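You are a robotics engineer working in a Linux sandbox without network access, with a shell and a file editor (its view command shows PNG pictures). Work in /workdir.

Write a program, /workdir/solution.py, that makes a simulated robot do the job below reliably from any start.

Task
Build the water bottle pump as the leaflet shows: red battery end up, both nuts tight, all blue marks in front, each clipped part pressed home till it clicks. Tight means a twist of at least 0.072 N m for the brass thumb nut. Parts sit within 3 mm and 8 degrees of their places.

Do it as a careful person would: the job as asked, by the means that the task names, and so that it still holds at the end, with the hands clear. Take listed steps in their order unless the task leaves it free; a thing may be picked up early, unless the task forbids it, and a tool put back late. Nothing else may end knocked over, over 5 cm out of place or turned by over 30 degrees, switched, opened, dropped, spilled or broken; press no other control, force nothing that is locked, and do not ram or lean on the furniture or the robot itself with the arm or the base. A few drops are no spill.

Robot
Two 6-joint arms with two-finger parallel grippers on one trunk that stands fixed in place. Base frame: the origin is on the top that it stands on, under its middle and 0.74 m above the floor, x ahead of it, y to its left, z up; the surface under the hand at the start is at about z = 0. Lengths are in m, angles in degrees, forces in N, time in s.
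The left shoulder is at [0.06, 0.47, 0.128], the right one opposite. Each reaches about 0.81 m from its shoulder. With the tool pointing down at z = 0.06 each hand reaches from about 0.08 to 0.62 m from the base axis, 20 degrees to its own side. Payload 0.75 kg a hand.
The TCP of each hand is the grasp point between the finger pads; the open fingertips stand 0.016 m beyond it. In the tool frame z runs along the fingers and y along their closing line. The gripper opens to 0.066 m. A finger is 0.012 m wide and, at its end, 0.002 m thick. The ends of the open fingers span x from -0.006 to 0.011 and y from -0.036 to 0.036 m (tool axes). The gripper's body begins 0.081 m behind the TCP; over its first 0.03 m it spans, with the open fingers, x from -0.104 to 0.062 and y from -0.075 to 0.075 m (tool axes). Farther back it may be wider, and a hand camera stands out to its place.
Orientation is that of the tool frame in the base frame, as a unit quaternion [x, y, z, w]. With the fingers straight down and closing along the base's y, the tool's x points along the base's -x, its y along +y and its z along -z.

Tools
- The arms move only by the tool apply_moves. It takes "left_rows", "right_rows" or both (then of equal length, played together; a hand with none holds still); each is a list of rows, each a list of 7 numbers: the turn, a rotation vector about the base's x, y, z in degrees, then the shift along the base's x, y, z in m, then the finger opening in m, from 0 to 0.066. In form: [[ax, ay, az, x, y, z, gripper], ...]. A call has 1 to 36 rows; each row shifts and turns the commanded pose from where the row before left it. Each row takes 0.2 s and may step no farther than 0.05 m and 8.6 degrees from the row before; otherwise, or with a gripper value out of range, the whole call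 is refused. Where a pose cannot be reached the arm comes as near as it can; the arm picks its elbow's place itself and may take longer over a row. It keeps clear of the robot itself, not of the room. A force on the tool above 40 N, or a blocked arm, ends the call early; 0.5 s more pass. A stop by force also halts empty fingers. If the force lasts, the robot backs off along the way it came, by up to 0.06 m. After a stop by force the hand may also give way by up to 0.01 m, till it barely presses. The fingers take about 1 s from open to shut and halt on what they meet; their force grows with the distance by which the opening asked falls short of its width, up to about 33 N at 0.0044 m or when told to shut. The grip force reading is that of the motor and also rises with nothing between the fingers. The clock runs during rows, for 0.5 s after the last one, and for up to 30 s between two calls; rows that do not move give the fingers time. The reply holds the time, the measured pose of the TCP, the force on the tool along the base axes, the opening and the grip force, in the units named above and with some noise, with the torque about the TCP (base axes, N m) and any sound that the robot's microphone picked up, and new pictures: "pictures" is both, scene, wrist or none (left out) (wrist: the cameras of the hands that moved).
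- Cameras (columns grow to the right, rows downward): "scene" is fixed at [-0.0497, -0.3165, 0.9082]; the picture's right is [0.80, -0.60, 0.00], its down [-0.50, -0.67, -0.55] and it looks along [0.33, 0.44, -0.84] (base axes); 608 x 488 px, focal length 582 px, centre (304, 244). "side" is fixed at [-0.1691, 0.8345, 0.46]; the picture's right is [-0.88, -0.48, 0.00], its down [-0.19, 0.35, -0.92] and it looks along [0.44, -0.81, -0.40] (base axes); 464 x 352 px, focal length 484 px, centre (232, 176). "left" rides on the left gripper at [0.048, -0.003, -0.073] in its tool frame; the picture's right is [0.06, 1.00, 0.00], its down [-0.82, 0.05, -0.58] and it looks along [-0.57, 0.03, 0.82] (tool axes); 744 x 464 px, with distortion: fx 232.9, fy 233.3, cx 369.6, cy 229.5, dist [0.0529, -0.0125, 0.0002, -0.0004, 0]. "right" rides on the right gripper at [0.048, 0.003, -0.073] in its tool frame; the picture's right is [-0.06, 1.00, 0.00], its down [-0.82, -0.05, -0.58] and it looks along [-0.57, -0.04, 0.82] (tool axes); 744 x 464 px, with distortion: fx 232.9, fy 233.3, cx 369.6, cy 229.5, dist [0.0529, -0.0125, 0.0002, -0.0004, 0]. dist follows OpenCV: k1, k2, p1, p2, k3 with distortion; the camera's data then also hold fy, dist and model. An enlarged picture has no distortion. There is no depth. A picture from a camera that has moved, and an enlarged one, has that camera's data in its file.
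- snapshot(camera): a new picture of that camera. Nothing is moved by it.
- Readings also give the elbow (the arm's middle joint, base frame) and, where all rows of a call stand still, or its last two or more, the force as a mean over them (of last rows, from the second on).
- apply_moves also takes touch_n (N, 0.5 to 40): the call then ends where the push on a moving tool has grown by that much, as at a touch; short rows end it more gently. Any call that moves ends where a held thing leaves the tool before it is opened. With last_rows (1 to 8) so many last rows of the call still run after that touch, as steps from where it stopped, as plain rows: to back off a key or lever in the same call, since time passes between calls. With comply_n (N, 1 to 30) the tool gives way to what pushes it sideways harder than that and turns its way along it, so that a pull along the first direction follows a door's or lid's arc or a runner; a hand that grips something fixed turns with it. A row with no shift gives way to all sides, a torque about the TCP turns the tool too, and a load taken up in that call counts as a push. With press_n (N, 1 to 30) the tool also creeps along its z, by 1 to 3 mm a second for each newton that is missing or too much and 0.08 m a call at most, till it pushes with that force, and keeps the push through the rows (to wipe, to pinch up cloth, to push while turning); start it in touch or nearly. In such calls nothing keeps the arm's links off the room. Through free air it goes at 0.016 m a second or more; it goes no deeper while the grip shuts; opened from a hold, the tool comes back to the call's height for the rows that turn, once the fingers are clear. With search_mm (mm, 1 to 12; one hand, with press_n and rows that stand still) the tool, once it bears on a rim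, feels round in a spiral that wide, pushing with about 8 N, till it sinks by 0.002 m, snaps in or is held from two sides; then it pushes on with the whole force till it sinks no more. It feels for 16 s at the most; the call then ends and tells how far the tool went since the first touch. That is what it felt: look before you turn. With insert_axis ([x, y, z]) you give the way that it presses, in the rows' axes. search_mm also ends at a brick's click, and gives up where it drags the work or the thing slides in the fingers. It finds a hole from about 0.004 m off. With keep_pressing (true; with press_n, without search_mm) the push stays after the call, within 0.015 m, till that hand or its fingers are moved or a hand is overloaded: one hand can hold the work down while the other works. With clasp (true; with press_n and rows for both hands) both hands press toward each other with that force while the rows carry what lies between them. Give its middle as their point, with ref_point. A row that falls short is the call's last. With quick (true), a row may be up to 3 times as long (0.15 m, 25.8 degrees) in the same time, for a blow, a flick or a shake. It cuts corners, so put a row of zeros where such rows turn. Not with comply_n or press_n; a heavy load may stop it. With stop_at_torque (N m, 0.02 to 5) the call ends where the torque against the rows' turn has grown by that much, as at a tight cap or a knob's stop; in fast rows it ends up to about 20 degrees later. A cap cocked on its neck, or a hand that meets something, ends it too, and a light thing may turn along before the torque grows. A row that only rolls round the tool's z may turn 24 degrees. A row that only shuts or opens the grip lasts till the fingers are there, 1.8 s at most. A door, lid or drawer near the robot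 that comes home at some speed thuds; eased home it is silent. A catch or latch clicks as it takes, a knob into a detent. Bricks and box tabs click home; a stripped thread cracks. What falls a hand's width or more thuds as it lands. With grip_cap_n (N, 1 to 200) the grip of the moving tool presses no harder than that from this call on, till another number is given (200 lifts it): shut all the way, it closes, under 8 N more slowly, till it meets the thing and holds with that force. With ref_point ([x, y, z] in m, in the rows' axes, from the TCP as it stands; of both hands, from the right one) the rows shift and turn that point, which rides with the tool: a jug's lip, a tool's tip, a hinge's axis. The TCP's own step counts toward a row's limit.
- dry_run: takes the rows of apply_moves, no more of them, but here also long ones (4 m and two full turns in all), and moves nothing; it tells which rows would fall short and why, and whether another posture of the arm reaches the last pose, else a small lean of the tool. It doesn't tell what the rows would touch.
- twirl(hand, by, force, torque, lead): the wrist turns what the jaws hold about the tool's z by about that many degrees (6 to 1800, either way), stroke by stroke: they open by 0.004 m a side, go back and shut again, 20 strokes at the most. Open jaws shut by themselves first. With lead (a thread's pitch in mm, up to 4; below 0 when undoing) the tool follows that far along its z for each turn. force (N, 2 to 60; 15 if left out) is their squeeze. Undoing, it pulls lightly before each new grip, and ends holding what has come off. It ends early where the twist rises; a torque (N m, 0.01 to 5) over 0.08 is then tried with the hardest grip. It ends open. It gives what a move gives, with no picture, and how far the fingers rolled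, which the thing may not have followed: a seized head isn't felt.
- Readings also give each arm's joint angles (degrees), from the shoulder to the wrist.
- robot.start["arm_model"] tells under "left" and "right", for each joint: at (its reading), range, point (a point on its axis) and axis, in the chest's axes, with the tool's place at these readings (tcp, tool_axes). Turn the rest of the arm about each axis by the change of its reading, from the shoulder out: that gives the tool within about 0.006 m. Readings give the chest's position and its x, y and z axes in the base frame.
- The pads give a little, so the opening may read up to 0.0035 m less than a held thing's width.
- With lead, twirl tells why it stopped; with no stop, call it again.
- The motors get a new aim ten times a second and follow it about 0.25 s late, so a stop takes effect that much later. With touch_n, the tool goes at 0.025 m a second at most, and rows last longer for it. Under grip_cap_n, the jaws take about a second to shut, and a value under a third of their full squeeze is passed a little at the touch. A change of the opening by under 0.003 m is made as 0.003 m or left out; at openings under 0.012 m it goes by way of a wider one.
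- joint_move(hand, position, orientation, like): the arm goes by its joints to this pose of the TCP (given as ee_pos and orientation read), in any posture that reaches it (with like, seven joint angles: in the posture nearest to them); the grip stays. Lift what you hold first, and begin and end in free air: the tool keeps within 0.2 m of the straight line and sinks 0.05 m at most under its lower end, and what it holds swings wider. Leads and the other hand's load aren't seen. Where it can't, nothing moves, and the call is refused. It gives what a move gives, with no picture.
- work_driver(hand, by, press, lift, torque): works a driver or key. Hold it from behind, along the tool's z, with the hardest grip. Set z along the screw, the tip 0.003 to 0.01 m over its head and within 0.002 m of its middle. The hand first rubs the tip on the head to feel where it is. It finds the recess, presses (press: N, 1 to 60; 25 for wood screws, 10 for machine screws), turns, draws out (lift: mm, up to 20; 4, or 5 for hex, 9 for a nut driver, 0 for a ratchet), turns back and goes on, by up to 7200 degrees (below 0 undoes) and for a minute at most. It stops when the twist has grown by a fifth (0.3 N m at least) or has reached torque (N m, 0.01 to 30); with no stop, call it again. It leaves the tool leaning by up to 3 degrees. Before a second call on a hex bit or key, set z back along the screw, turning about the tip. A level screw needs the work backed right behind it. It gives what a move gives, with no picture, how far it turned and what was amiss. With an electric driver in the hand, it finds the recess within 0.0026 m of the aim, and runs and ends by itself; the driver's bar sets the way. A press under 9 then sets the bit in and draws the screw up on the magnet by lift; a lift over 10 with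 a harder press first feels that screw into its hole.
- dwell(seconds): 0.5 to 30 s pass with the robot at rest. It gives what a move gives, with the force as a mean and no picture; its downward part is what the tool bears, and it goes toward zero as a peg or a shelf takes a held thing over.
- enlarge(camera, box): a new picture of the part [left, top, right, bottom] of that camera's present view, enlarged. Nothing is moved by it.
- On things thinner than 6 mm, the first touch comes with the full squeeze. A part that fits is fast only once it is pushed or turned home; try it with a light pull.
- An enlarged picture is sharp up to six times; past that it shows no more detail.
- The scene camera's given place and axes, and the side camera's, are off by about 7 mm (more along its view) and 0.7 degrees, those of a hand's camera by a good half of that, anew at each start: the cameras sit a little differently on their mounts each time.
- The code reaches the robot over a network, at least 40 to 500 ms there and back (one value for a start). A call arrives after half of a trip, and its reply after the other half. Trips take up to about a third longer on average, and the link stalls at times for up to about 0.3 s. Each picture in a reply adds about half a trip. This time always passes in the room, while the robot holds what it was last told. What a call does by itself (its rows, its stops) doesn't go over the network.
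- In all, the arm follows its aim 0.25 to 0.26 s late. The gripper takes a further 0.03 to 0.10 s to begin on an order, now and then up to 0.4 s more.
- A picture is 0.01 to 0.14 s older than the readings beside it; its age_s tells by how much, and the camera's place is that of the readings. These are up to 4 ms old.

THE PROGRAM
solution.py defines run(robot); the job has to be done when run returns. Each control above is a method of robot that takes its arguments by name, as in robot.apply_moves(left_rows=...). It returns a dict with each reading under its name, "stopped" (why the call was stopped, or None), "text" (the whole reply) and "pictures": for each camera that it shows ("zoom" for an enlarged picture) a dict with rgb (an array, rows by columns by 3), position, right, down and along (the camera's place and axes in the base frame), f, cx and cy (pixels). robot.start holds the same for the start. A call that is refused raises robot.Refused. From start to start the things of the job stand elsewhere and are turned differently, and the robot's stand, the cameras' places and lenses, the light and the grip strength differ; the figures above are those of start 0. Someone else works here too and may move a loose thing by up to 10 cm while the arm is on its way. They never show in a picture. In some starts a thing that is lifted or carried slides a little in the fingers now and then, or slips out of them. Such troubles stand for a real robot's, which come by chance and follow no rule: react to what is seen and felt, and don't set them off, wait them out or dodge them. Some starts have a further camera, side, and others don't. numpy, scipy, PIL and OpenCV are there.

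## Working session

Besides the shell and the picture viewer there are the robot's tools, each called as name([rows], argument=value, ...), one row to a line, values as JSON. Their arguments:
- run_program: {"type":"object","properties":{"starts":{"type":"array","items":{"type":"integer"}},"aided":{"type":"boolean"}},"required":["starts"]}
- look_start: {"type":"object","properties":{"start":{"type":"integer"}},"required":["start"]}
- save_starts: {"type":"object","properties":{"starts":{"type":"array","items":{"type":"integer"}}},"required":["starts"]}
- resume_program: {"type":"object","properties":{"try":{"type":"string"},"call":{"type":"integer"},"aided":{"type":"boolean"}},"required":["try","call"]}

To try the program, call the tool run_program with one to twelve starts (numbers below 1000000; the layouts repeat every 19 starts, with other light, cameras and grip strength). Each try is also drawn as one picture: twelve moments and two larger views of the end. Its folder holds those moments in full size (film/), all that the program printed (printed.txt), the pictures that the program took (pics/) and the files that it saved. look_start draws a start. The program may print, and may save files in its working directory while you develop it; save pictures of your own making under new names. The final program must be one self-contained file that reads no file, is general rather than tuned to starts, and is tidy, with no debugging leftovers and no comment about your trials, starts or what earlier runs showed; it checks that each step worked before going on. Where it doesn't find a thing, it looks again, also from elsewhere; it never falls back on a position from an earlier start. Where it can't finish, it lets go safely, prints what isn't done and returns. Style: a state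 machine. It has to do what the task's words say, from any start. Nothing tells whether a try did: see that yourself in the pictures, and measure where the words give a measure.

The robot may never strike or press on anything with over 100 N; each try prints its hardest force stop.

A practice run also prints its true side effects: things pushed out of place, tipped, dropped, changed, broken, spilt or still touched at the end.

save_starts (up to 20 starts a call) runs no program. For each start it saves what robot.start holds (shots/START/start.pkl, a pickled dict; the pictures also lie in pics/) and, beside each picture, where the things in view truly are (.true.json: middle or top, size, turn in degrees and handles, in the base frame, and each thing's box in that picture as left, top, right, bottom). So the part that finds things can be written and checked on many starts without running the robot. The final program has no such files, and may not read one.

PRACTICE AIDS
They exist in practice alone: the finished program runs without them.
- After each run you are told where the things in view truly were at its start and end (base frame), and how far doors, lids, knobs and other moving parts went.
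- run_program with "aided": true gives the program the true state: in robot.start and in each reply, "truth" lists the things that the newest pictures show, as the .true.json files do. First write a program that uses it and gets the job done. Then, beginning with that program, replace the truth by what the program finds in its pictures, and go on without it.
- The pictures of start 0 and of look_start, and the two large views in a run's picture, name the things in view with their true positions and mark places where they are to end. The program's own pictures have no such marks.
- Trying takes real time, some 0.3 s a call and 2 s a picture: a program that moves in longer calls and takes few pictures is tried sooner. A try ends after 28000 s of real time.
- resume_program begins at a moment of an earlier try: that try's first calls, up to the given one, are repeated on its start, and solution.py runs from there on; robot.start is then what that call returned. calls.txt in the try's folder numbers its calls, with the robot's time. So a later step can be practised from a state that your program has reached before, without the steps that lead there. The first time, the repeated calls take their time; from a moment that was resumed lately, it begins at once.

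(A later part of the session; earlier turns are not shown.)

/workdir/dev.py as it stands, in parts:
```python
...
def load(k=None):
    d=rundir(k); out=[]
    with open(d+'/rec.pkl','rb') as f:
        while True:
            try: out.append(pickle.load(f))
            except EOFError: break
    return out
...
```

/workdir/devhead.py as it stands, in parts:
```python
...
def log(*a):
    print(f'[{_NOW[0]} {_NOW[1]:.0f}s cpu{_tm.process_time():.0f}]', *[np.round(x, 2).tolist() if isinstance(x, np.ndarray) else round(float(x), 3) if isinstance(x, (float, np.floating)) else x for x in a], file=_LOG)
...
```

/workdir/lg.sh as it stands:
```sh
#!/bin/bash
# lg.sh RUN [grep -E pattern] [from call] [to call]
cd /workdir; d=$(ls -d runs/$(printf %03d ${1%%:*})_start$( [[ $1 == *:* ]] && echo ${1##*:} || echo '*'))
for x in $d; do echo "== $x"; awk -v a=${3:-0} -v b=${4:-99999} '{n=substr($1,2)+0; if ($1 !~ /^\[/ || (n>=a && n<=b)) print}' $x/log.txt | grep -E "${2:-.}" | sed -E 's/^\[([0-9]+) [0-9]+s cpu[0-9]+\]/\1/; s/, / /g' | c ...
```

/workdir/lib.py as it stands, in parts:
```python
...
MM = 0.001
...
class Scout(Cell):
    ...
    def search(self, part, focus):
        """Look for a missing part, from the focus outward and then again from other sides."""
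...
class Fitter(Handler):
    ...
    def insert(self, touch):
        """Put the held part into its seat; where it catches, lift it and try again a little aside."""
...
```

run_program(starts=[98,99,100,101,102,103,104,71,76,77,78,81])

```text
start 98: the program ran to its end; ended at 1681 s after 911 calls; force stops 0; side effects: none; picture: runs/045_start98/film.png
truly, at the start (base frame, m): red valve middle [0.394, 0.338, 0.017], turned -26.0 degrees; blue battery middle [0.328, 0.196, 0.042], turned 158.0 degrees; white spacer middle [0.31, 0.25, 0.043], turned -90.0 degrees; white spacer middle [0.31, 0.31, 0.043], turned -90.0 degrees; green circuit board middle [0.395, 0.25, 0.027], turned -90.0 degrees; blue lamp ring middle [0.146, -0.161, 0.004], turned 96.0 degrees; pump head middle [0.355, 0.365, 0.02], turned 75.0 degrees; pump motor middle [0.262, 0.137, 0.021], turned -40.0 degrees; brass thumb nut middle [0.24, -0.015, 0.014], turned -90.0 degrees; brass thumb nut middle [0.24, -0.07, 0.014], turned -90.0 degrees; black pump shell middle [0.415, -0.016, 0.038], turned 169.0 degrees; grey pump lid middle [0.304, -0.076, 0.022], turned 100.0 degrees; silver key middle [0.215, -0.138, 0.017], turned 42.0 degrees; steel spout middle [0.401, -0.114, 0.016], turned 142.0 degrees; tea towel middle [0.291, 0.532, 0.02], its own corners [[0.404, 0.457, 0.029], [0.404, 0.606, 0.005], [0.19, 0.606, 0.005], [0.182, 0.461, 0.024]], 25% lying open; white towel tub middle [0.293, 0.53, 0.025], turned -90.0 degrees
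truly, at the end (base frame, m): red valve middle [0.346, 0.095, 0.057], turned -102.0 degrees; blue battery middle [0.345, 0.069, 0.082], turned 108.0 degrees; white spacer middle [0.346, 0.118, 0.082], turned -135.0 degrees; white spacer middle [0.344, 0.05, 0.082], turned -156.0 degrees; green circuit board middle [0.344, 0.084, 0.121], turned -91.0 degrees; blue lamp ring middle [0.345, 0.068, 0.155], turned 95.0 degrees; pump head middle [0.345, 0.095, 0.066], turned -150.0 degrees; pump motor middle [0.345, 0.095, 0.092], turned 95.0 degrees; brass thumb nut middle [0.346, 0.118, 0.123], turned 9.0 degrees; brass thumb nut middle [0.345, 0.05, 0.123], turned 45.0 degrees; black pump shell middle [0.345, 0.084, 0.09], turned -93.0 degrees; grey pump lid middle [0.345, 0.084, 0.146], turned -92.0 degrees; silver key middle [0.344, 0.068, 0.161], turned 40.0 degrees; steel spout middle [0.348, 0.143, 0.178], turned -94.0 degrees; tea towel middle [0.291, 0.532, 0.02], its own corners [[0.404, 0.457, 0.029], [0.404, 0.606, 0.005], [0.19, 0.606, 0.005], [0.182, 0.461, 0.024]], 25% lying open; white towel tub middle [0.293, 0.53, 0.025], turned -90.0 degrees

start 99: the program ran to its end; ended at 1677 s after 928 calls; force stops 0; side effects: none; picture: runs/045_start99/film.png
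truly, at the start (base frame, m): red valve middle [0.255, 0.166, 0.017], turned -104.0 degrees; blue battery middle [0.3, 0.105, 0.042], turned 1.0 degrees; white spacer middle [0.31, 0.2, 0.043], turned -90.0 degrees; white spacer middle [0.31, 0.26, 0.043], turned -90.0 degrees; green circuit board middle [0.395, 0.2, 0.027], turned -90.0 degrees; blue lamp ring middle [0.346, -0.314, 0.004], turned 107.0 degrees; pump head middle [0.256, 0.098, 0.02], turned -8.0 degrees; pump motor middle [0.236, 0.004, 0.021], turned 103.0 degrees; brass thumb nut middle [0.24, -0.065, 0.014], turned -90.0 degrees; brass thumb nut middle [0.243, -0.146, 0.014], turned 136.0 degrees; black pump shell middle [0.435, 0.079, 0.038], turned 84.0 degrees; grey pump lid middle [0.32, -0.1, 0.022], turned -90.0 degrees; silver key middle [0.289, -0.191, 0.017], turned -52.0 degrees; steel spout middle [0.464, -0.089, 0.014], turned -129.0 degrees; pump base middle [0.345, 0.035, 0.067], turned -90.0 degrees; pump parts board middle [0.325, 0.035, 0.026], turned -90.0 degrees
truly, at the end (base frame, m): red valve middle [0.345, 0.046, 0.057], turned -136.0 degrees; blue battery middle [0.345, 0.02, 0.082], turned -88.0 degrees; white spacer middle [0.346, 0.069, 0.082], turned 45.0 degrees; white spacer middle [0.345, 0.002, 0.082], turned 111.0 degrees; green circuit board middle [0.345, 0.035, 0.121], turned -92.0 degrees; blue lamp ring middle [0.345, 0.019, 0.153], turned 17.0 degrees; pump head middle [0.346, 0.046, 0.066], turned 154.0 degrees; pump motor middle [0.346, 0.046, 0.092], turned 79.0 degrees; brass thumb nut middle [0.346, 0.069, 0.123], turned 157.0 degrees; brass thumb nut middle [0.345, 0.001, 0.123], turned 69.0 degrees; black pump shell middle [0.345, 0.035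, 0.09], turned -93.0 degrees; grey pump lid middle [0.345, 0.035, 0.145], turned -92.0 degrees; silver key middle [0.345, 0.019, 0.16], turned 97.0 degrees; steel spout middle [0.348, 0.094, 0.177], turned -92.0 degrees; tea towel middle [0.291, 0.482, 0.02], its own corners [[0.404, 0.407, 0.029], [0.404, 0.556, 0.005], [0.19, 0.556, 0.005], [0.182, 0.411, 0.024]], 25% lying open; white towel tub middle [0.293, 0.48, 0.025], turned -90.0 degrees

start 100: the program ran to its end; ended at 1647 s after 876 calls; force stops 0; side effects: none; picture: runs/045_start100/film.png
truly, at the start (base frame, m): red valve middle [0.363, 0.371, 0.017], turned -19.0 degrees; blue battery middle [0.292, 0.212, 0.042], turned -64.0 degrees; white spacer middle [0.31, 0.25, 0.043], turned -90.0 degrees; white spacer middle [0.31, 0.31, 0.043], turned -90.0 degrees; green circuit board middle [0.395, 0.25, 0.027], turned -90.0 degrees; blue lamp ring middle [0.284, -0.13, 0.013], turned 31.0 degrees; pump head middle [0.246, 0.022, 0.02], turned -10.0 degrees; pump motor middle [0.284, 0.126, 0.021], turned -13.0 degrees; brass thumb nut middle [0.248, -0.044, 0.014], turned 90.0 degrees; brass thumb nut middle [0.233, -0.11, 0.014], turned 2.0 degrees; black pump shell middle [0.404, -0.034, 0.038], turned 83.0 degrees; grey pump lid middle [0.32, -0.05, 0.022], turned -90.0 degrees; silver key middle [0.309, -0.234, 0.007], turned -78.0 degrees; steel spout middle [0.434, -0.143, 0.015], turned 120.0 degrees; pump base middle [0.345, 0.085, 0.067], turned -90.0 degrees; pump parts board middle [0.325, 0.085, 0.026], turned -90.0 degrees
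truly, at the end (base frame, m): red valve middle [0.345, 0.096, 0.057], turned -93.0 degrees; blue battery middle [0.344, 0.069, 0.082], turned -84.0 degrees; white spacer middle [0.344, 0.05, 0.082], turned -150.0 degrees; white spacer middle [0.346, 0.119, 0.082], turned 24.0 degrees; green circuit board middle [0.345, 0.084, 0.121], turned -92.0 degrees; blue lamp ring middle [0.345, 0.069, 0.153], turned 147.0 degrees; pump head middle [0.345, 0.096, 0.066], turned 20.0 degrees; pump motor middle [0.345, 0.096, 0.092], turned 98.0 degrees; brass thumb nut middle [0.344, 0.051, 0.123], turned 138.0 degrees; brass thumb nut middle [0.346, 0.119, 0.123], turned -171.0 degrees; black pump shell middle [0.345, 0.085, 0.09], turned -94.0 degrees; grey pump lid middle [0.345, 0.085, 0.145], turned -93.0 degrees; silver key middle [0.344, 0.069, 0.16], turned 81.0 degrees; steel spout middle [0.348, 0.144, 0.177], turned -92.0 degrees; tea towel middle [0.291, 0.532, 0.02], its own corners [[0.404, 0.457, 0.029], [0.404, 0.606, 0.005], [0.19, 0.606, 0.005], [0.182, 0.461, 0.024]], 25% lying open; white towel tub middle [0.293, 0.53, 0.025], turned -90.0 degrees

start 101: the program ran to its end; ended at 2404 s after 1188 calls; force stops 0; side effects: none; picture: runs/045_start101/film.png
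truly, at the start (base frame, m): red valve middle [0.202, 0.203, 0.017], turned 159.0 degrees; blue battery middle [0.334, 0.154, 0.042], turned 174.0 degrees; white spacer middle [0.31, 0.2, 0.043], turned -90.0 degrees; white spacer middle [0.31, 0.26, 0.043], turned -90.0 degrees; green circuit board middle [0.395, 0.2, 0.027], turned -90.0 degrees; blue lamp ring middle [0.185, -0.221, 0.011], turned 117.0 degrees; pump head middle [0.148, 0.351, 0.011], turned 178.0 degrees; pump motor middle [0.246, 0.0, 0.021], turned 163.0 degrees; brass thumb nut middle [0.247, -0.109, 0.014], turned 171.0 degrees; brass thumb nut middle [0.259, -0.173, 0.014], turned -151.0 degrees; black pump shell middle [0.448, -0.11, 0.038], turned 12.0 degrees; grey pump lid middle [0.32, -0.1, 0.022], turned -90.0 degrees; silver key middle [0.315, -0.269, 0.017], turned 114.0 degrees; steel spout middle [0.394, -0.203, 0.016], turned -166.0 degrees; pump base middle [0.345, 0.035, 0.067], turned -90.0 degrees; pump parts board middle [0.325, 0.035, 0.026], turned -90.0 degrees
truly, at the end (base frame, m): red valve middle [0.345, 0.047, 0.057], turned -161.0 degrees; blue battery middle [0.345, 0.02, 0.082], turned 68.0 degrees; white spacer middle [0.345, 0.07, 0.082], turned 47.0 degrees; white spacer middle [0.345, 0.001, 0.082], turned -31.0 degrees; green circuit board middle [0.345, 0.035, 0.121], turned -90.0 degrees; blue lamp ring middle [0.346, 0.02, 0.153], turned -15.0 degrees; pump motor middle [0.345, 0.047, 0.092], turned 78.0 degrees; brass thumb nut middle [0.345, 0.002, 0.123], turned -160.0 degrees; brass thumb nut middle [0.345, 0.07, 0.123], turned 126.0 degrees; black pump shell middle [0.345, 0.036, 0.09], turned -92.0 degrees; grey pump lid middle [0.345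, 0.036, 0.145], turned -92.0 degrees; silver key middle [0.345, 0.02, 0.16], turned 41.0 degrees; steel spout middle [0.347, 0.095, 0.177], turned -92.0 degrees; tea towel middle [0.291, 0.482, 0.02], its own corners [[0.404, 0.407, 0.029], [0.404, 0.556, 0.005], [0.19, 0.556, 0.005], [0.182, 0.411, 0.024]], 25% lying open; white towel tub middle [0.293, 0.48, 0.025], turned -90.0 degrees; teal vegetable brush middle [0.287, 0.686, 0.012], turned -178.0 degrees

start 102: the program ran to its end; ended at 1729 s after 882 calls; force stops 0; side effects: none; picture: runs/045_start102/film.png
truly, at the start (base frame, m): red valve middle [0.404, 0.315, 0.017], turned 127.0 degrees; blue battery middle [0.29, 0.137, 0.042], turned -116.0 degrees; white spacer middle [0.31, 0.25, 0.043], turned -90.0 degrees; white spacer middle [0.31, 0.31, 0.043], turned -90.0 degrees; green circuit board middle [0.395, 0.25, 0.027], turned -90.0 degrees; blue lamp ring middle [0.323, -0.301, 0.004], turned 163.0 degrees; pump head middle [0.244, 0.074, 0.02], turned -178.0 degrees; pump motor middle [0.26, 0.244, 0.021], turned -21.0 degrees; brass thumb nut middle [0.24, -0.015, 0.014], turned -90.0 degrees; brass thumb nut middle [0.224, -0.076, 0.014], turned -135.0 degrees; black pump shell middle [0.456, 0.117, 0.038], turned -76.0 degrees; grey pump lid middle [0.32, -0.05, 0.022], turned -90.0 degrees; silver key middle [0.198, -0.15, 0.017], turned -23.0 degrees; steel spout middle [0.468, -0.162, 0.01], turned -102.0 degrees; pump base middle [0.345, 0.085, 0.067], turned -90.0 degrees; pump parts board middle [0.325, 0.085, 0.026], turned -90.0 degrees
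truly, at the end (base frame, m): red valve middle [0.345, 0.095, 0.057], turned 111.0 degrees; blue battery middle [0.345, 0.069, 0.082], turned -156.0 degrees; white spacer middle [0.346, 0.118, 0.082], turned 45.0 degrees; white spacer middle [0.345, 0.05, 0.082], turned -163.0 degrees; green circuit board middle [0.345, 0.083, 0.121], turned -91.0 degrees; blue lamp ring middle [0.345, 0.069, 0.153], turned -96.0 degrees; pump head middle [0.345, 0.095, 0.066], turned 90.0 degrees; pump motor middle [0.345, 0.095, 0.092], turned 78.0 degrees; brass thumb nut middle [0.346, 0.118, 0.123], turned -38.0 degrees; brass thumb nut middle [0.345, 0.05, 0.123], turned -177.0 degrees; black pump shell middle [0.345, 0.084, 0.09], turned -93.0 degrees; grey pump lid middle [0.345, 0.084, 0.145], turned -93.0 degrees; silver key middle [0.345, 0.068, 0.16], turned -21.0 degrees; steel spout middle [0.348, 0.143, 0.177], turned -93.0 degrees; tea towel middle [0.291, 0.532, 0.02], its own corners [[0.404, 0.457, 0.029], [0.404, 0.606, 0.005], [0.19, 0.606, 0.005], [0.182, 0.461, 0.024]], 25% lying open; white towel tub middle [0.293, 0.53, 0.025], turned -90.0 degrees

start 103: the program ran to its end; ended at 1815 s after 941 calls; force stops 0; side effects: none; picture: runs/045_start103/film.png
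truly, at the start (base frame, m): red valve middle [0.338, 0.347, 0.017], turned 169.0 degrees; blue battery middle [0.31, 0.185, 0.042], turned -90.0 degrees; white spacer middle [0.31, 0.25, 0.043], turned -90.0 degrees; white spacer middle [0.31, 0.31, 0.043], turned -90.0 degrees; green circuit board middle [0.395, 0.25, 0.027], turned -90.0 degrees; blue lamp ring middle [0.329, -0.284, 0.004], turned -116.0 degrees; pump head middle [0.212, 0.357, 0.02], turned -80.0 degrees; pump motor middle [0.263, 0.163, 0.021], turned 134.0 degrees; brass thumb nut middle [0.24, -0.015, 0.014], turned -90.0 degrees; brass thumb nut middle [0.229, -0.092, 0.014], turned -170.0 degrees; black pump shell middle [0.442, 0.078, 0.038], turned 85.0 degrees; grey pump lid middle [0.32, -0.05, 0.022], turned -90.0 degrees; silver key middle [0.199, -0.136, 0.017], turned 47.0 degrees; steel spout middle [0.442, -0.095, 0.016], turned -150.0 degrees; tea towel middle [0.291, 0.532, 0.02], its own corners [[0.404, 0.457, 0.029], [0.404, 0.606, 0.005], [0.19, 0.606, 0.005], [0.182, 0.461, 0.024]], 25% lying open; white towel tub middle [0.293, 0.53, 0.025], turned -90.0 degrees
truly, at the end (base frame, m): red valve middle [0.345, 0.095, 0.057], turned 48.0 degrees; blue battery middle [0.345, 0.069, 0.082], turned -136.0 degrees; white spacer middle [0.346, 0.05, 0.082], turned -138.0 degrees; white spacer middle [0.344, 0.118, 0.082], turned -158.0 degrees; green circuit board middle [0.344, 0.083, 0.121], turned -88.0 degrees; blue lamp ring middle [0.345, 0.069, 0.153], turned -25.0 degrees; pump head middle [0.345, 0.095, 0.066], turned 44.0 degrees; pump motor middle [0.345, 0.095, 0.092], turned 76.0 degrees; brass thumb nut middle [0.344, 0.118, 0.123], turned 55.0 degrees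; brass thumb nut middle [0.346, 0.05, 0.123], turned 124.0 degrees; black pump shell middle [0.345, 0.084, 0.09], turned -92.0 degrees; grey pump lid middle [0.345, 0.084, 0.145], turned -91.0 degrees; silver key middle [0.345, 0.068, 0.16], turned 45.0 degrees; steel spout middle [0.346, 0.143, 0.177], turned -91.0 degrees; tea towel middle [0.291, 0.532, 0.02], its own corners [[0.404, 0.457, 0.029], [0.404, 0.606, 0.005], [0.19, 0.606, 0.005], [0.182, 0.461, 0.024]], 25% lying open; white towel tub middle [0.293, 0.53, 0.025], turned -90.0 degrees

start 104: the program ran to its end; ended at 1838 s after 963 calls; force stops 0; side effects: none; picture: runs/045_start104/film.png
truly, at the start (base frame, m): red valve middle [0.177, 0.25, 0.008], turned -149.0 degrees; blue battery middle [0.321, 0.109, 0.042], turned 141.0 degrees; white spacer middle [0.31, 0.2, 0.043], turned -90.0 degrees; white spacer middle [0.31, 0.26, 0.043], turned -90.0 degrees; green circuit board middle [0.395, 0.2, 0.027], turned -90.0 degrees; blue lamp ring middle [0.331, -0.219, 0.013], turned -88.0 degrees; pump head middle [0.261, 0.005, 0.02], turned 124.0 degrees; pump motor middle [0.364, 0.132, 0.021], turned 130.0 degrees; brass thumb nut middle [0.24, -0.065, 0.014], turned -90.0 degrees; brass thumb nut middle [0.25, -0.166, 0.014], turned -104.0 degrees; black pump shell middle [0.446, -0.096, 0.038], turned -176.0 degrees; grey pump lid middle [0.329, -0.1, 0.022], turned -94.0 degrees; silver key middle [0.315, -0.297, 0.008], turned 66.0 degrees; steel spout middle [0.481, -0.177, 0.011], turned 131.0 degrees; pump base middle [0.345, 0.035, 0.067], turned -90.0 degrees; pump parts board middle [0.325, 0.035, 0.026], turned -90.0 degrees
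truly, at the end (base frame, m): blue battery middle [0.345, 0.019, 0.082], turned 108.0 degrees; white spacer middle [0.345, 0.001, 0.082], turned -30.0 degrees; white spacer middle [0.345, 0.068, 0.082], turned -150.0 degrees; green circuit board middle [0.344, 0.034, 0.121], turned -90.0 degrees; blue lamp ring middle [0.345, 0.019, 0.153], turned 14.0 degrees; pump head middle [0.345, 0.046, 0.066], turned 51.0 degrees; pump motor middle [0.345, 0.046, 0.092], turned 115.0 degrees; brass thumb nut middle [0.345, 0.069, 0.123], turned -85.0 degrees; brass thumb nut middle [0.345, 0.001, 0.123], turned 176.0 degrees; black pump shell middle [0.345, 0.035, 0.09], turned -92.0 degrees; grey pump lid middle [0.345, 0.035, 0.145], turned -91.0 degrees; silver key middle [0.345, 0.019, 0.16], turned -176.0 degrees; steel spout middle [0.346, 0.094, 0.177], turned -90.0 degrees; tea towel middle [0.291, 0.482, 0.02], its own corners [[0.404, 0.407, 0.029], [0.404, 0.556, 0.005], [0.19, 0.556, 0.005], [0.182, 0.411, 0.024]], 25% lying open; white towel tub middle [0.293, 0.48, 0.025], turned -90.0 degrees; teal vegetable brush middle [0.287, 0.686, 0.012], turned -178.0 degrees

start 71: the program ran to its end; ended at 1696 s after 926 calls; force stops 0; side effects: none; picture: runs/045_start71/film.png
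truly, at the start (base frame, m): red valve middle [0.25, 0.023, 0.017], turned -121.0 degrees; blue battery middle [0.31, 0.185, 0.042], turned -90.0 degrees; white spacer middle [0.31, 0.25, 0.043], turned -90.0 degrees; white spacer middle [0.31, 0.31, 0.043], turned -90.0 degrees; green circuit board middle [0.395, 0.25, 0.027], turned -90.0 degrees; blue lamp ring middle [0.271, -0.158, 0.013], turned -169.0 degrees; pump head middle [0.254, 0.287, 0.02], turned 23.0 degrees; pump motor middle [0.274, 0.091, 0.021], turned -155.0 degrees; brass thumb nut middle [0.24, -0.015, 0.014], turned -90.0 degrees; brass thumb nut middle [0.246, -0.109, 0.014], turned 174.0 degrees; black pump shell middle [0.414, -0.025, 0.038], turned 82.0 degrees; grey pump lid middle [0.32, -0.05, 0.022], turned -90.0 degrees; silver key middle [0.14, -0.152, 0.008], turned -67.0 degrees; steel spout middle [0.439, -0.14, 0.014], turned 134.0 degrees; pump base middle [0.345, 0.085, 0.067], turned -90.0 degrees; pump parts board middle [0.325, 0.085, 0.026], turned -90.0 degrees
truly, at the end (base frame, m): red valve middle [0.345, 0.096, 0.058], turned -13.0 degrees; blue battery middle [0.345, 0.07, 0.082], turned -128.0 degrees; white spacer middle [0.345, 0.051, 0.082], turned -144.0 degrees; white spacer middle [0.346, 0.119, 0.082], turned -152.0 degrees; green circuit board middle [0.345, 0.084, 0.121], turned -90.0 degrees; blue lamp ring middle [0.347, 0.069, 0.153], turned 57.0 degrees; pump head middle [0.345, 0.096, 0.066], turned 172.0 degrees; pump motor middle [0.345, 0.096, 0.092], turned 87.0 degrees; black pump shell middle [0.345, 0.085, 0.09], turned -88.0 degrees; grey pump lid middle [0.345, 0.085, 0.145], turned -88.0 degrees; silver key middle [0.346, 0.069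, 0.16], turned -35.0 degrees; steel spout middle [0.343, 0.144, 0.177], turned -88.0 degrees; tea towel middle [0.291, 0.532, 0.02], its own corners [[0.404, 0.457, 0.029], [0.404, 0.606, 0.005], [0.19, 0.606, 0.005], [0.182, 0.461, 0.024]], 25% lying open; white towel tub middle [0.293, 0.53, 0.025], turned -90.0 degrees; green staff t-shirt middle [0.588, 0.398, 0.048], its own corners (two of the hem, then the upper outer ends) [[0.682, 0.406, 0.008], [0.578, 0.378, 0.006], [0.668, 0.527, 0.016], [0.657, 0.338, 0.005]], the middle of its top edge [0.477, 0.43, 0.008], 12% lying open; grey laundry tub middle [0.58, 0.42, 0.043], turned -90.0 degrees

start 76: the program ran to its end; ended at 1796 s after 947 calls; force stops 0; side effects: none; picture: runs/045_start76/film.png
truly, at the start (base frame, m): red valve middle [0.343, 0.182, 0.017], turned -21.0 degrees; blue battery middle [0.297, 0.214, 0.042], turned 35.0 degrees; white spacer middle [0.31, 0.25, 0.043], turned -90.0 degrees; white spacer middle [0.31, 0.31, 0.043], turned -90.0 degrees; green circuit board middle [0.395, 0.25, 0.027], turned -90.0 degrees; blue lamp ring middle [0.327, -0.161, 0.013], turned -132.0 degrees; pump head middle [0.277, 0.409, 0.016], turned -47.0 degrees; pump motor middle [0.408, 0.337, 0.021], turned -145.0 degrees; brass thumb nut middle [0.24, -0.015, 0.014], turned -90.0 degrees; brass thumb nut middle [0.24, -0.07, 0.014], turned -90.0 degrees; black pump shell middle [0.437, -0.036, 0.038], turned 108.0 degrees; grey pump lid middle [0.312, -0.068, 0.022], turned -74.0 degrees; silver key middle [0.165, -0.171, 0.008], turned 10.0 degrees; steel spout middle [0.461, -0.191, 0.013], turned -1.0 degrees; tea towel middle [0.291, 0.532, 0.02], its own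 corners [[0.404, 0.457, 0.029], [0.404, 0.606, 0.005], [0.19, 0.606, 0.005], [0.182, 0.461, 0.024]], 25% lying open; white towel tub middle [0.293, 0.53, 0.025], turned -90.0 degrees
truly, at the end (base frame, m): red valve middle [0.346, 0.096, 0.057], turned -154.0 degrees; blue battery middle [0.345, 0.07, 0.082], turned -164.0 degrees; white spacer middle [0.345, 0.051, 0.082], turned -146.0 degrees; white spacer middle [0.345, 0.119, 0.082], turned 24.0 degrees; green circuit board middle [0.345, 0.086, 0.121], turned -90.0 degrees; blue lamp ring middle [0.345, 0.069, 0.153], turned -79.0 degrees; pump head middle [0.345, 0.096, 0.066], turned 122.0 degrees; pump motor middle [0.345, 0.096, 0.092], turned 64.0 degrees; brass thumb nut middle [0.345, 0.051, 0.123], turned 6.0 degrees; black pump shell middle [0.345, 0.085, 0.09], turned -93.0 degrees; grey pump lid middle [0.345, 0.085, 0.145], turned -93.0 degrees; silver key middle [0.344, 0.069, 0.16], turned -135.0 degrees; steel spout middle [0.348, 0.144, 0.177], turned -93.0 degrees; tea towel middle [0.291, 0.532, 0.02], its own corners [[0.404, 0.457, 0.029], [0.404, 0.606, 0.005], [0.19, 0.606, 0.005], [0.182, 0.461, 0.024]], 25% lying open; white towel tub middle [0.293, 0.53, 0.025], turned -90.0 degrees; teal vegetable brush middle [0.287, 0.736, 0.012], turned -178.0 degrees

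start 77: the program ran to its end; ended at 1927 s after 946 calls; force stops 0; side effects: none; picture: runs/045_start77/film.png
truly, at the start (base frame, m): red valve middle [0.258, 0.033, 0.017], turned 173.0 degrees; blue battery middle [0.3, 0.205, 0.042], turned 109.0 degrees; white spacer middle [0.31, 0.25, 0.043], turned -90.0 degrees; white spacer middle [0.31, 0.31, 0.043], turned -90.0 degrees; green circuit board middle [0.395, 0.25, 0.027], turned -90.0 degrees; blue lamp ring middle [0.354, -0.236, 0.009], turned 103.0 degrees; pump head middle [0.203, 0.235, 0.02], turned -34.0 degrees; pump motor middle [0.422, 0.345, 0.021], turned -33.0 degrees; brass thumb nut middle [0.269, -0.051, 0.014], turned 146.0 degrees; brass thumb nut middle [0.256, -0.093, 0.014], turned -54.0 degrees; black pump shell middle [0.453, 0.046, 0.038], turned 82.0 degrees; grey pump lid middle [0.32, -0.05, 0.022], turned -90.0 degrees; silver key middle [0.279, -0.147, 0.017], turned -37.0 degrees; steel spout middle [0.465, -0.122, 0.013], turned -98.0 degrees; pump base middle [0.345, 0.085, 0.067], turned -90.0 degrees; pump parts board middle [0.325, 0.085, 0.026], turned -90.0 degrees
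truly, at the end (base frame, m): red valve middle [0.346, 0.095, 0.057], turned -81.0 degrees; blue battery middle [0.345, 0.069, 0.082], turned 78.0 degrees; white spacer middle [0.346, 0.118, 0.082], turned -141.0 degrees; white spacer middle [0.345, 0.051, 0.082], turned -155.0 degrees; green circuit board middle [0.345, 0.085, 0.121], turned -91.0 degrees; blue lamp ring middle [0.346, 0.069, 0.153], turned -143.0 degrees; pump head middle [0.346, 0.096, 0.066], turned 107.0 degrees; pump motor middle [0.346, 0.096, 0.092], turned 83.0 degrees; brass thumb nut middle [0.346, 0.051, 0.123], turned -24.0 degrees; brass thumb nut middle [0.346, 0.119, 0.123], turned -142.0 degrees; black pump shell middle [0.346, 0.085, 0.09], turned -91.0 degrees; grey pump lid middle [0.346, 0.085, 0.145], turned -91.0 degrees; silver key middle [0.345, 0.069, 0.16], turned -82.0 degrees; steel spout middle [0.346, 0.144, 0.177], turned -90.0 degrees; tea towel middle [0.291, 0.532, 0.02], its own corners [[0.404, 0.457, 0.029], [0.404, 0.606, 0.005], [0.19, 0.606, 0.005], [0.182, 0.461, 0.024]], 25% lying open; white towel tub middle [0.293, 0.53, 0.025], turned -90.0 degrees

start 78: the program ran to its end; ended at 1909 s after 1090 calls; force stops 0; side effects: none; picture: runs/045_start78/film.png
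truly, at the start (base frame, m): red valve middle [0.284, 0.089, 0.017], turned -16.0 degrees; blue battery middle [0.296, 0.21, 0.042], turned -47.0 degrees; white spacer middle [0.31, 0.25, 0.043], turned -90.0 degrees; white spacer middle [0.31, 0.31, 0.043], turned -90.0 degrees; green circuit board middle [0.395, 0.25, 0.027], turned -90.0 degrees; blue lamp ring middle [0.352, -0.177, 0.013], turned 150.0 degrees; pump head middle [0.253, 0.183, 0.02], turned 93.0 degrees; pump motor middle [0.231, 0.431, 0.012], turned -140.0 degrees; brass thumb nut middle [0.24, -0.015, 0.014], turned -90.0 degrees; brass thumb nut middle [0.238, -0.114, 0.014], turned -102.0 degrees; black pump shell middle [0.447, -0.019, 0.038], turned -28.0 degrees; grey pump lid middle [0.32, -0.05, 0.022], turned -90.0 degrees; silver key middle [0.167, -0.127, 0.008], turned 61.0 degrees; steel spout middle [0.469, -0.115, 0.011], turned 142.0 degrees; pump base middle [0.345, 0.085, 0.067], turned -90.0 degrees; pump parts board middle [0.325, 0.085, 0.026], turned -90.0 degrees
truly, at the end (base frame, m): red valve middle [0.346, 0.095, 0.057], turned 75.0 degrees; blue battery middle [0.345, 0.069, 0.082], turned -62.0 degrees; white spacer middle [0.345, 0.119, 0.082], turned 31.0 degrees; white spacer middle [0.345, 0.05, 0.082], turned 23.0 degrees; green circuit board middle [0.344, 0.085, 0.121], turned -91.0 degrees; blue lamp ring middle [0.345, 0.068, 0.153], turned -94.0 degrees; pump head middle [0.346, 0.095, 0.066], turned -118.0 degrees; pump motor middle [0.346, 0.095, 0.092], turned -134.0 degrees; brass thumb nut middle [0.345, 0.05, 0.123], turned 159.0 degrees; brass thumb nut middle [0.346, 0.118, 0.123], turned -66.0 degrees; black pump shell middle [0.345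, 0.084, 0.09], turned -94.0 degrees; grey pump lid middle [0.345, 0.084, 0.145], turned -93.0 degrees; silver key middle [0.345, 0.068, 0.16], turned -120.0 degrees; steel spout middle [0.348, 0.143, 0.177], turned -93.0 degrees; tea towel middle [0.291, 0.532, 0.02], its own corners [[0.404, 0.457, 0.029], [0.404, 0.606, 0.005], [0.19, 0.606, 0.005], [0.182, 0.461, 0.024]], 25% lying open; white towel tub middle [0.293, 0.53, 0.025], turned -90.0 degrees

start 81: the program ran to its end; ended at 1898 s after 915 calls; force stops 0; side effects: none; picture: runs/045_start81/film.png
truly, at the start (base frame, m): red valve middle [0.363, 0.371, 0.017], turned -19.0 degrees; blue battery middle [0.292, 0.212, 0.042], turned -64.0 degrees; white spacer middle [0.31, 0.25, 0.043], turned -90.0 degrees; white spacer middle [0.31, 0.31, 0.043], turned -90.0 degrees; green circuit board middle [0.395, 0.25, 0.027], turned -90.0 degrees; blue lamp ring middle [0.284, -0.13, 0.013], turned 31.0 degrees; pump head middle [0.246, 0.022, 0.02], turned -10.0 degrees; pump motor middle [0.284, 0.126, 0.021], turned -13.0 degrees; brass thumb nut middle [0.248, -0.044, 0.014], turned 90.0 degrees; brass thumb nut middle [0.233, -0.11, 0.014], turned 2.0 degrees; black pump shell middle [0.404, -0.034, 0.038], turned 83.0 degrees; grey pump lid middle [0.32, -0.05, 0.022], turned -90.0 degrees; silver key middle [0.309, -0.234, 0.007], turned -78.0 degrees; steel spout middle [0.434, -0.143, 0.015], turned 120.0 degrees; pump base middle [0.345, 0.085, 0.067], turned -90.0 degrees; pump parts board middle [0.325, 0.085, 0.026], turned -90.0 degrees
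truly, at the end (base frame, m): red valve middle [0.345, 0.095, 0.057], turned -95.0 degrees; blue battery middle [0.345, 0.069, 0.082], turned 100.0 degrees; white spacer middle [0.345, 0.05, 0.082], turned -137.0 degrees; white spacer middle [0.346, 0.118, 0.082], turned 26.0 degrees; green circuit board middle [0.345, 0.084, 0.121], turned -91.0 degrees; blue lamp ring middle [0.346, 0.069, 0.153], turned 11.0 degrees; pump head middle [0.345, 0.096, 0.066], turned 19.0 degrees; pump motor middle [0.345, 0.096, 0.092], turned 95.0 degrees; brass thumb nut middle [0.345, 0.051, 0.123], turned -88.0 degrees; brass thumb nut middle [0.346, 0.119, 0.123], turned 68.0 degrees; black pump shell middle [0.345, 0.085, 0.09], turned -90.0 degrees; grey pump lid middle [0.345, 0.085, 0.145], turned -90.0 degrees; silver key middle [0.345, 0.069, 0.16], turned 86.0 degrees; steel spout middle [0.345, 0.144, 0.177], turned -90.0 degrees; tea towel middle [0.291, 0.532, 0.02], its own corners [[0.404, 0.457, 0.029], [0.404, 0.606, 0.005], [0.19, 0.606, 0.005], [0.182, 0.461, 0.024]], 25% lying open; white towel tub middle [0.293, 0.53, 0.025], turned -90.0 degrees
```

```bash
cd /workdir; cat > sm.sh <<'EOF'
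#!/bin/bash
cd /workdir; for d in runs/$(printf %03d $1)_start*; do echo "$d snaps $(grep -c 'heard: .*snap' $d/log.txt) thuds $(grep -c 'thud' $d/log.txt) crack $(grep -c crack $d/log.txt) printed: $(cat $d/printed.txt | head -2)"; grep -E "TROUBLE|Error" $d/log.txt | sed -E 's/^\[([0-9]+) [0-9]+s cpu[0-9]+\]/   \1/' | cut -c1-140; done
EOF
chmod +x sm.sh; ./sm.sh 45; ./lg.sh 45:98 "STATE|RESULT|sunk|press|heard|gauge|pump" 660 920 | sed 's/\["[a-z]* joints.*\]" //'
```

```text
runs/045_start100 snaps 6 thuds 0 crack 0 printed: 
runs/045_start101 snaps 6 thuds 0 crack 0 printed: 
   86 TROUBLE the valve has been moved
   94 TROUBLE the valve was not where it was expected
   612 TROUBLE the right hand has met something
   662 TROUBLE the right hand has met something
   736 TROUBLE stopped in row 7 (left hand): the torque grew by the amount asked; the commanded pose is now the measured one
   751 TROUBLE the right hand has met something
runs/045_start102 snaps 6 thuds 0 crack 0 printed: 
runs/045_start103 snaps 6 thuds 0 crack 0 printed: 
runs/045_start104 snaps 6 thuds 0 crack 0 printed: 
   416 TROUBLE the nut has been moved
   425 TROUBLE the nut was not where it was expected
runs/045_start71 snaps 6 thuds 0 crack 0 printed: 
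   805 TROUBLE the ring was not where it was expected
runs/045_start76 snaps 6 thuds 0 crack 0 printed: 
runs/045_start77 snaps 6 thuds 0 crack 0 printed: 
runs/045_start78 snaps 6 thuds 1 crack 0 printed: 
   233 TROUBLE the left arm has fallen short
   997 TROUBLE the key was not where it was expected
runs/045_start81 snaps 6 thuds 0 crack 0 printed: 
   676 TROUBLE the right arm has no clear way
runs/045_start98 snaps 6 thuds 0 crack 0 printed: 
runs/045_start99 snaps 6 thuds 0 crack 0 printed: 
   160 TROUBLE the head was not where it was expected
== runs/045_start98
661 gauge shell [1.0 0.96 0.83] 0.515 597 [0.03 0.07 -0.13 0.05 -0.42 -0.04] 56.4
673 STATE carrying shell 
681 gauge shell [1.0 0.96 0.83] 0.746 476 [-0.78 -0.83 -0.89 -0.65 0.02 0.11] 56.4
681 pump 0.62 513 [-0.03 0.02 -1.15 0.31 0.03 0.03] [0.0 0.0 -0.43 -0.37 -0.6 -0.31]
706 sunk shell 0 0.821
706 STATE releasing shell 
707   press 6 [-0.0 -0.1 -0.0] [1.3 -0.2 8.9] 
708   press 11 [-0.45 1.09 -0.59] [0.5 -1.2 12.6] 
709   press 16 [-1.18 1.09 -1.05] [1.1 -3.6 16.7] 
711 STATE checking shell 
716 pump 0.824 81 [-0.0 -0.01 0.53 -0.03 -0.21 0.01] [0.0 0.0 -1.58 -0.05 -0.57 0.03]
716 RESULT shell 0.737 [-0.06 0.08 -2.01 -0.62 0.33 0.76]
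716 STATE clipping shell 
726   press 8 [-0.12 0.88 0.98] [-1.8 1.6 6.1] 
727   press 14 [0.04 0.83 0.8] [-1.7 0.3 13.1] 
728    > apply_moves {} None 'heard: snap']
728   press 20 [0.4 0.97 -0.03] [-0.7 -1.7 17.2] snap
729 STATE going_on shell 
729 STATE locating lid 
734 STATE taking lid 
745 STATE carrying lid 
752 gauge lid [1.0 0.94 0.85] 0.572 603 [-0.03 1.66 0.24 0.6 -0.19 2.98] 55.8
752 pump 0.761 231 [0.05 0.03 -1.81 -0.08 0.6 -0.05] [0.0 0.0 -1.05 -0.08 -0.78 0.01]
759 sunk lid 0 0.825
759 STATE releasing lid 
760   press 6 [-0.08 -0.42 0.09] [2.3 -1.5 10.8] 
761   press 11 [-0.65 -0.29 0.12] [-2.0 4.8 8.6] 
762   press 16 [-0.64 -0.94 -0.19] [3.7 -2.5 18.7] 
763    > apply_moves {} None 'heard: snap']
764 STATE checking lid 
769 pump 0.809 229 [0.05 -0.03 -0.33 0.11 -0.15 -0.01] [0.0 0.0 -2.86 -0.17 -0.18 -0.05]
769 RESULT lid 0.635 [0.04 0.1 0.57 -0.29 -0.11 1.16]
769 STATE going_on lid 
769 STATE locating spout 
773 STATE taking spout 
783 STATE carrying spout 
789 gauge spout [1.0 0.96 0.88] 0.535 432 [1.97 -0.53 -0.24 0.1 -0.12 -0.28] 13.5
800 STATE carrying spout 
808 gauge spout [1.0 0.91 0.61] 0.429 372 [0.93 6.45 -2.26 1.48 -0.37 0.21] 5.9
808 pump 0.663 417 [-0.14 -0.22 0.67 -0.26 0.18 0.6] [0.0 0.0 -3.19 -0.06 -0.33 -0.01]
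819 sunk spout 0 0.389
819 STATE releasing spout 
820   press 8 [-0.2 0.0 -0.4] [2.6 -3.1 11.4] 
821   press 14 [-0.37 0.07 -0.48] [1.8 0.3 14.4] 
822   press 20 [-0.56 0.17 -1.54] [-0.7 2.9 17.1] 
823    > apply_moves {} None 'heard: snap']
823   press 25 [-0.38 0.18 -2.04] [0.2 3.3 20.1] snap
825 STATE checking spout 
830 pump 0.702 426 [-0.07 -0.04 -0.53 -0.01 -0.57 0.3] [0.0 0.0 -2.53 -0.33 -0.15 0.6]
830 RESULT spout 0.697 [0.12 -0.3 -1.29 -0.39 -0.06 0.35]
830 STATE going_on spout 
830 STATE locating ring 
834 STATE taking ring 
845 STATE carrying ring 
852 gauge ring [1.0 1.04 0.8] 0.696 266 [-0.16 0.4 -0.08 1.14 0.41 0.44] 30.7
852 pump 0.627 399 [-0.17 -0.11 0.24 0.15 0.26 0.29] [0.0 0.0 -3.06 -0.33 -0.72 0.3]
857 sunk ring 0 9.305
866 sunk ring 1 0.9
866 STATE releasing ring 
868 STATE checking ring 
873 pump 0.619 389 [-0.13 0.01 0.25 0.31 -0.1 0.19] [0.0 0.0 -2.82 -0.19 -0.47 0.29]
873 RESULT ring 0.712 [-0.51 -0.7 -0.0 0.56 -0.63 0.77]
873 STATE going_on ring 
873 STATE locating key 
877 STATE taking key 
888 STATE carrying key 
895 gauge key [1.0 1.13 0.83] 0.558 216 [0.44 -1.23 -0.09 -0.15 0.71 -0.22] 21.8
895 pump 0.606 355 [-0.18 -0.13 0.22 -0.29 0.15 0.6] [0.0 0.0 -2.57 0.13 -0.56 0.19]
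902 sunk key 0 1.225
902 STATE releasing key 
903    > apply_moves {} None 'heard: snap']
903   press 6 [-0.57 0.39 -0.61] [1.2 -1.9 8.9] snap
905 STATE checking key 
910 pump 0.712 358 [-0.16 -0.07 -0.38 0.14 -0.12 0.22] [0.0 0.0 -2.35 -0.16 -0.42 0.6]
910 RESULT key 0.65 [0.03 1.18 -0.0 -0.19 -0.11 0.92]
910 STATE going_on key 
910 STATE finishing None 
```

```bash
cd /workdir && cat > t35.py <<'EOF'
import glob,re,collections,numpy as np
d=collections.defaultdict(list)
for f in sorted(glob.glob('runs/0[34]*_start*/log.txt')):
    if int(f[5:8]) not in (33,37,40,44,45,46,47,48): continue
    snap=None;lastpress=0;force=0
    for l in open(f):
        m=re.match(r'\[(\d+) ',l)
        if not m: continue
        n=int(m[1])
        if 'STATE locating' in l: snap=None;lastpress=0;force=0
        if 'heard: snap' in l: snap=n
        if m:=re.search(r'  press (\d+)',l): lastpress=n;force=int(m[1])
        m=re.search(r'RESULT (head|motor|shell|lid|spout|key) ([\d.]+) (\[.*\])',l)
        if m:
            kind='none' if not snap else 'late' if lastpress and snap>lastpress else 'snap'
            d[m[1],kind].append((eval(m[3])[5],f[5:].split('/')[0].replace('_start',':'),force))
for k in sorted(d):
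    v=sorted(d[k]);z=np.array([x[0] for x in v])
    print(k,len(v),np.percentile(z,[0,10,50,90,100]).round(2), v if k[1]=='late' else v[-4:] if k[1]=='snap' else '')
EOF
python3 t35.py; python3 - <<'EOF'
import sys;sys.path.insert(0,'/workdir')
from dev import *
R=load('45:98')
for i in range(758,765):
    n,kw,r=R[i];h='left' if 'left_rows' in kw else 'right'
    print(i,r['time_s'],np.array(r[h+'_ee_pos'])/MM,r[h+'_contact_force'],r[h+'_grip_width'],np.array(kw[h+'_rows'])[:,3:6].sum(0)/MM,len(kw[h+'_rows']),r.get('heard'))
EOF
```

```text
('head', 'none') 47 [-0.1   0.17  0.77  1.29  2.27] 
('head', 'snap') 13 [-0.8  -0.6  -0.26  0.15  1.16] [(0.01, '033:56', 16), (0.01, '040:57', 16), (0.19, '045:99', 16), (1.16, '033:45', 16)]
('key', 'none') 17 [-6.97 -3.72  1.26  1.56  1.77] 
('key', 'snap') 39 [-0.39 -0.18  0.09  0.41  0.95] [(0.42, '040:62', 16), (0.48, '045:78', 11), (0.92, '045:98', 6), (0.95, '040:64', 0)]
('lid', 'late') 1 [1.16 1.16 1.16 1.16 1.16] [(1.16, '045:98', 16)]
('lid', 'none') 32 [0.49 0.84 0.98 1.25 1.61] 
('lid', 'snap') 19 [-0.63 -0.41 -0.15  0.07  0.59] [(-0.01, '033:45', 11), (0.04, '045:102', 16), (0.17, '037:55', 16), (0.59, '033:38', 16)]
('motor', 'late') 2 [0.03 0.08 0.3  0.52 0.58] [(0.03, '044:92', 16), (0.58, '033:50', 16)]
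('motor', 'none') 7 [0.83 0.88 1.26 1.47 1.52] 
('motor', 'snap') 51 [-0.77 -0.67 -0.16  0.27  1.14] [(0.38, '044:93', 11), (0.73, '045:78', 16), (0.87, '037:75', 16), (1.14, '040:57', 16)]
('shell', 'none') 50 [0.22 0.61 0.86 0.98 1.36] 
('shell', 'snap') 2 [-0.63 -0.6  -0.48 -0.35 -0.32] [(-0.63, '045:77', 16), (-0.32, '037:73', 16)]
('spout', 'none') 1 [0.39 0.39 0.39 0.39 0.39] 
('spout', 'snap') 51 [-1.38 -1.26 -0.85 -0.65  0.35] [(-0.61, '044:97', 14), (-0.6, '040:62', 25), (-0.55, '037:82', 25), (0.35, '045:98', 25)]
758 1407.7 [343.4  76.2 159.9] [4.2, -6.4, 7.3] 0.0558 [ 0.1  0.1 -2.1] 2 None
759 1409.0 [343.5  75.8 159.6] [3.5, -4.9, 11.8] 0.0558 [ 0.  -0.3 -7.7] 3 None
760 1410.2 [343.4  75.4 159.7] [2.3, -1.5, 10.8] 0.0558 [-1.2 -1.4 -0.1] 3 None
761 1411.5 [342.9  75.5 159.7] [-2.0, 4.8, 8.6] 0.0558 [-1.2 -0.5 -7.2] 3 None
762 1412.8 [343.   75.  159.4] [3.7, -2.5, 18.7] 0.0558 [-1.2 -0.5 -5.9] 3 None
763 1414.2 [342.7  75.3 159.8] [-2.1, 1.7, -1.3] 0.0658 [ 3.6  1.3 24.2] 3 snap
764 1415.7 [342.   71.3 178.9] [-4.9, 7.7, -2.5] 0.0658 [-0.1 -5.2 15.8] 4 None
```

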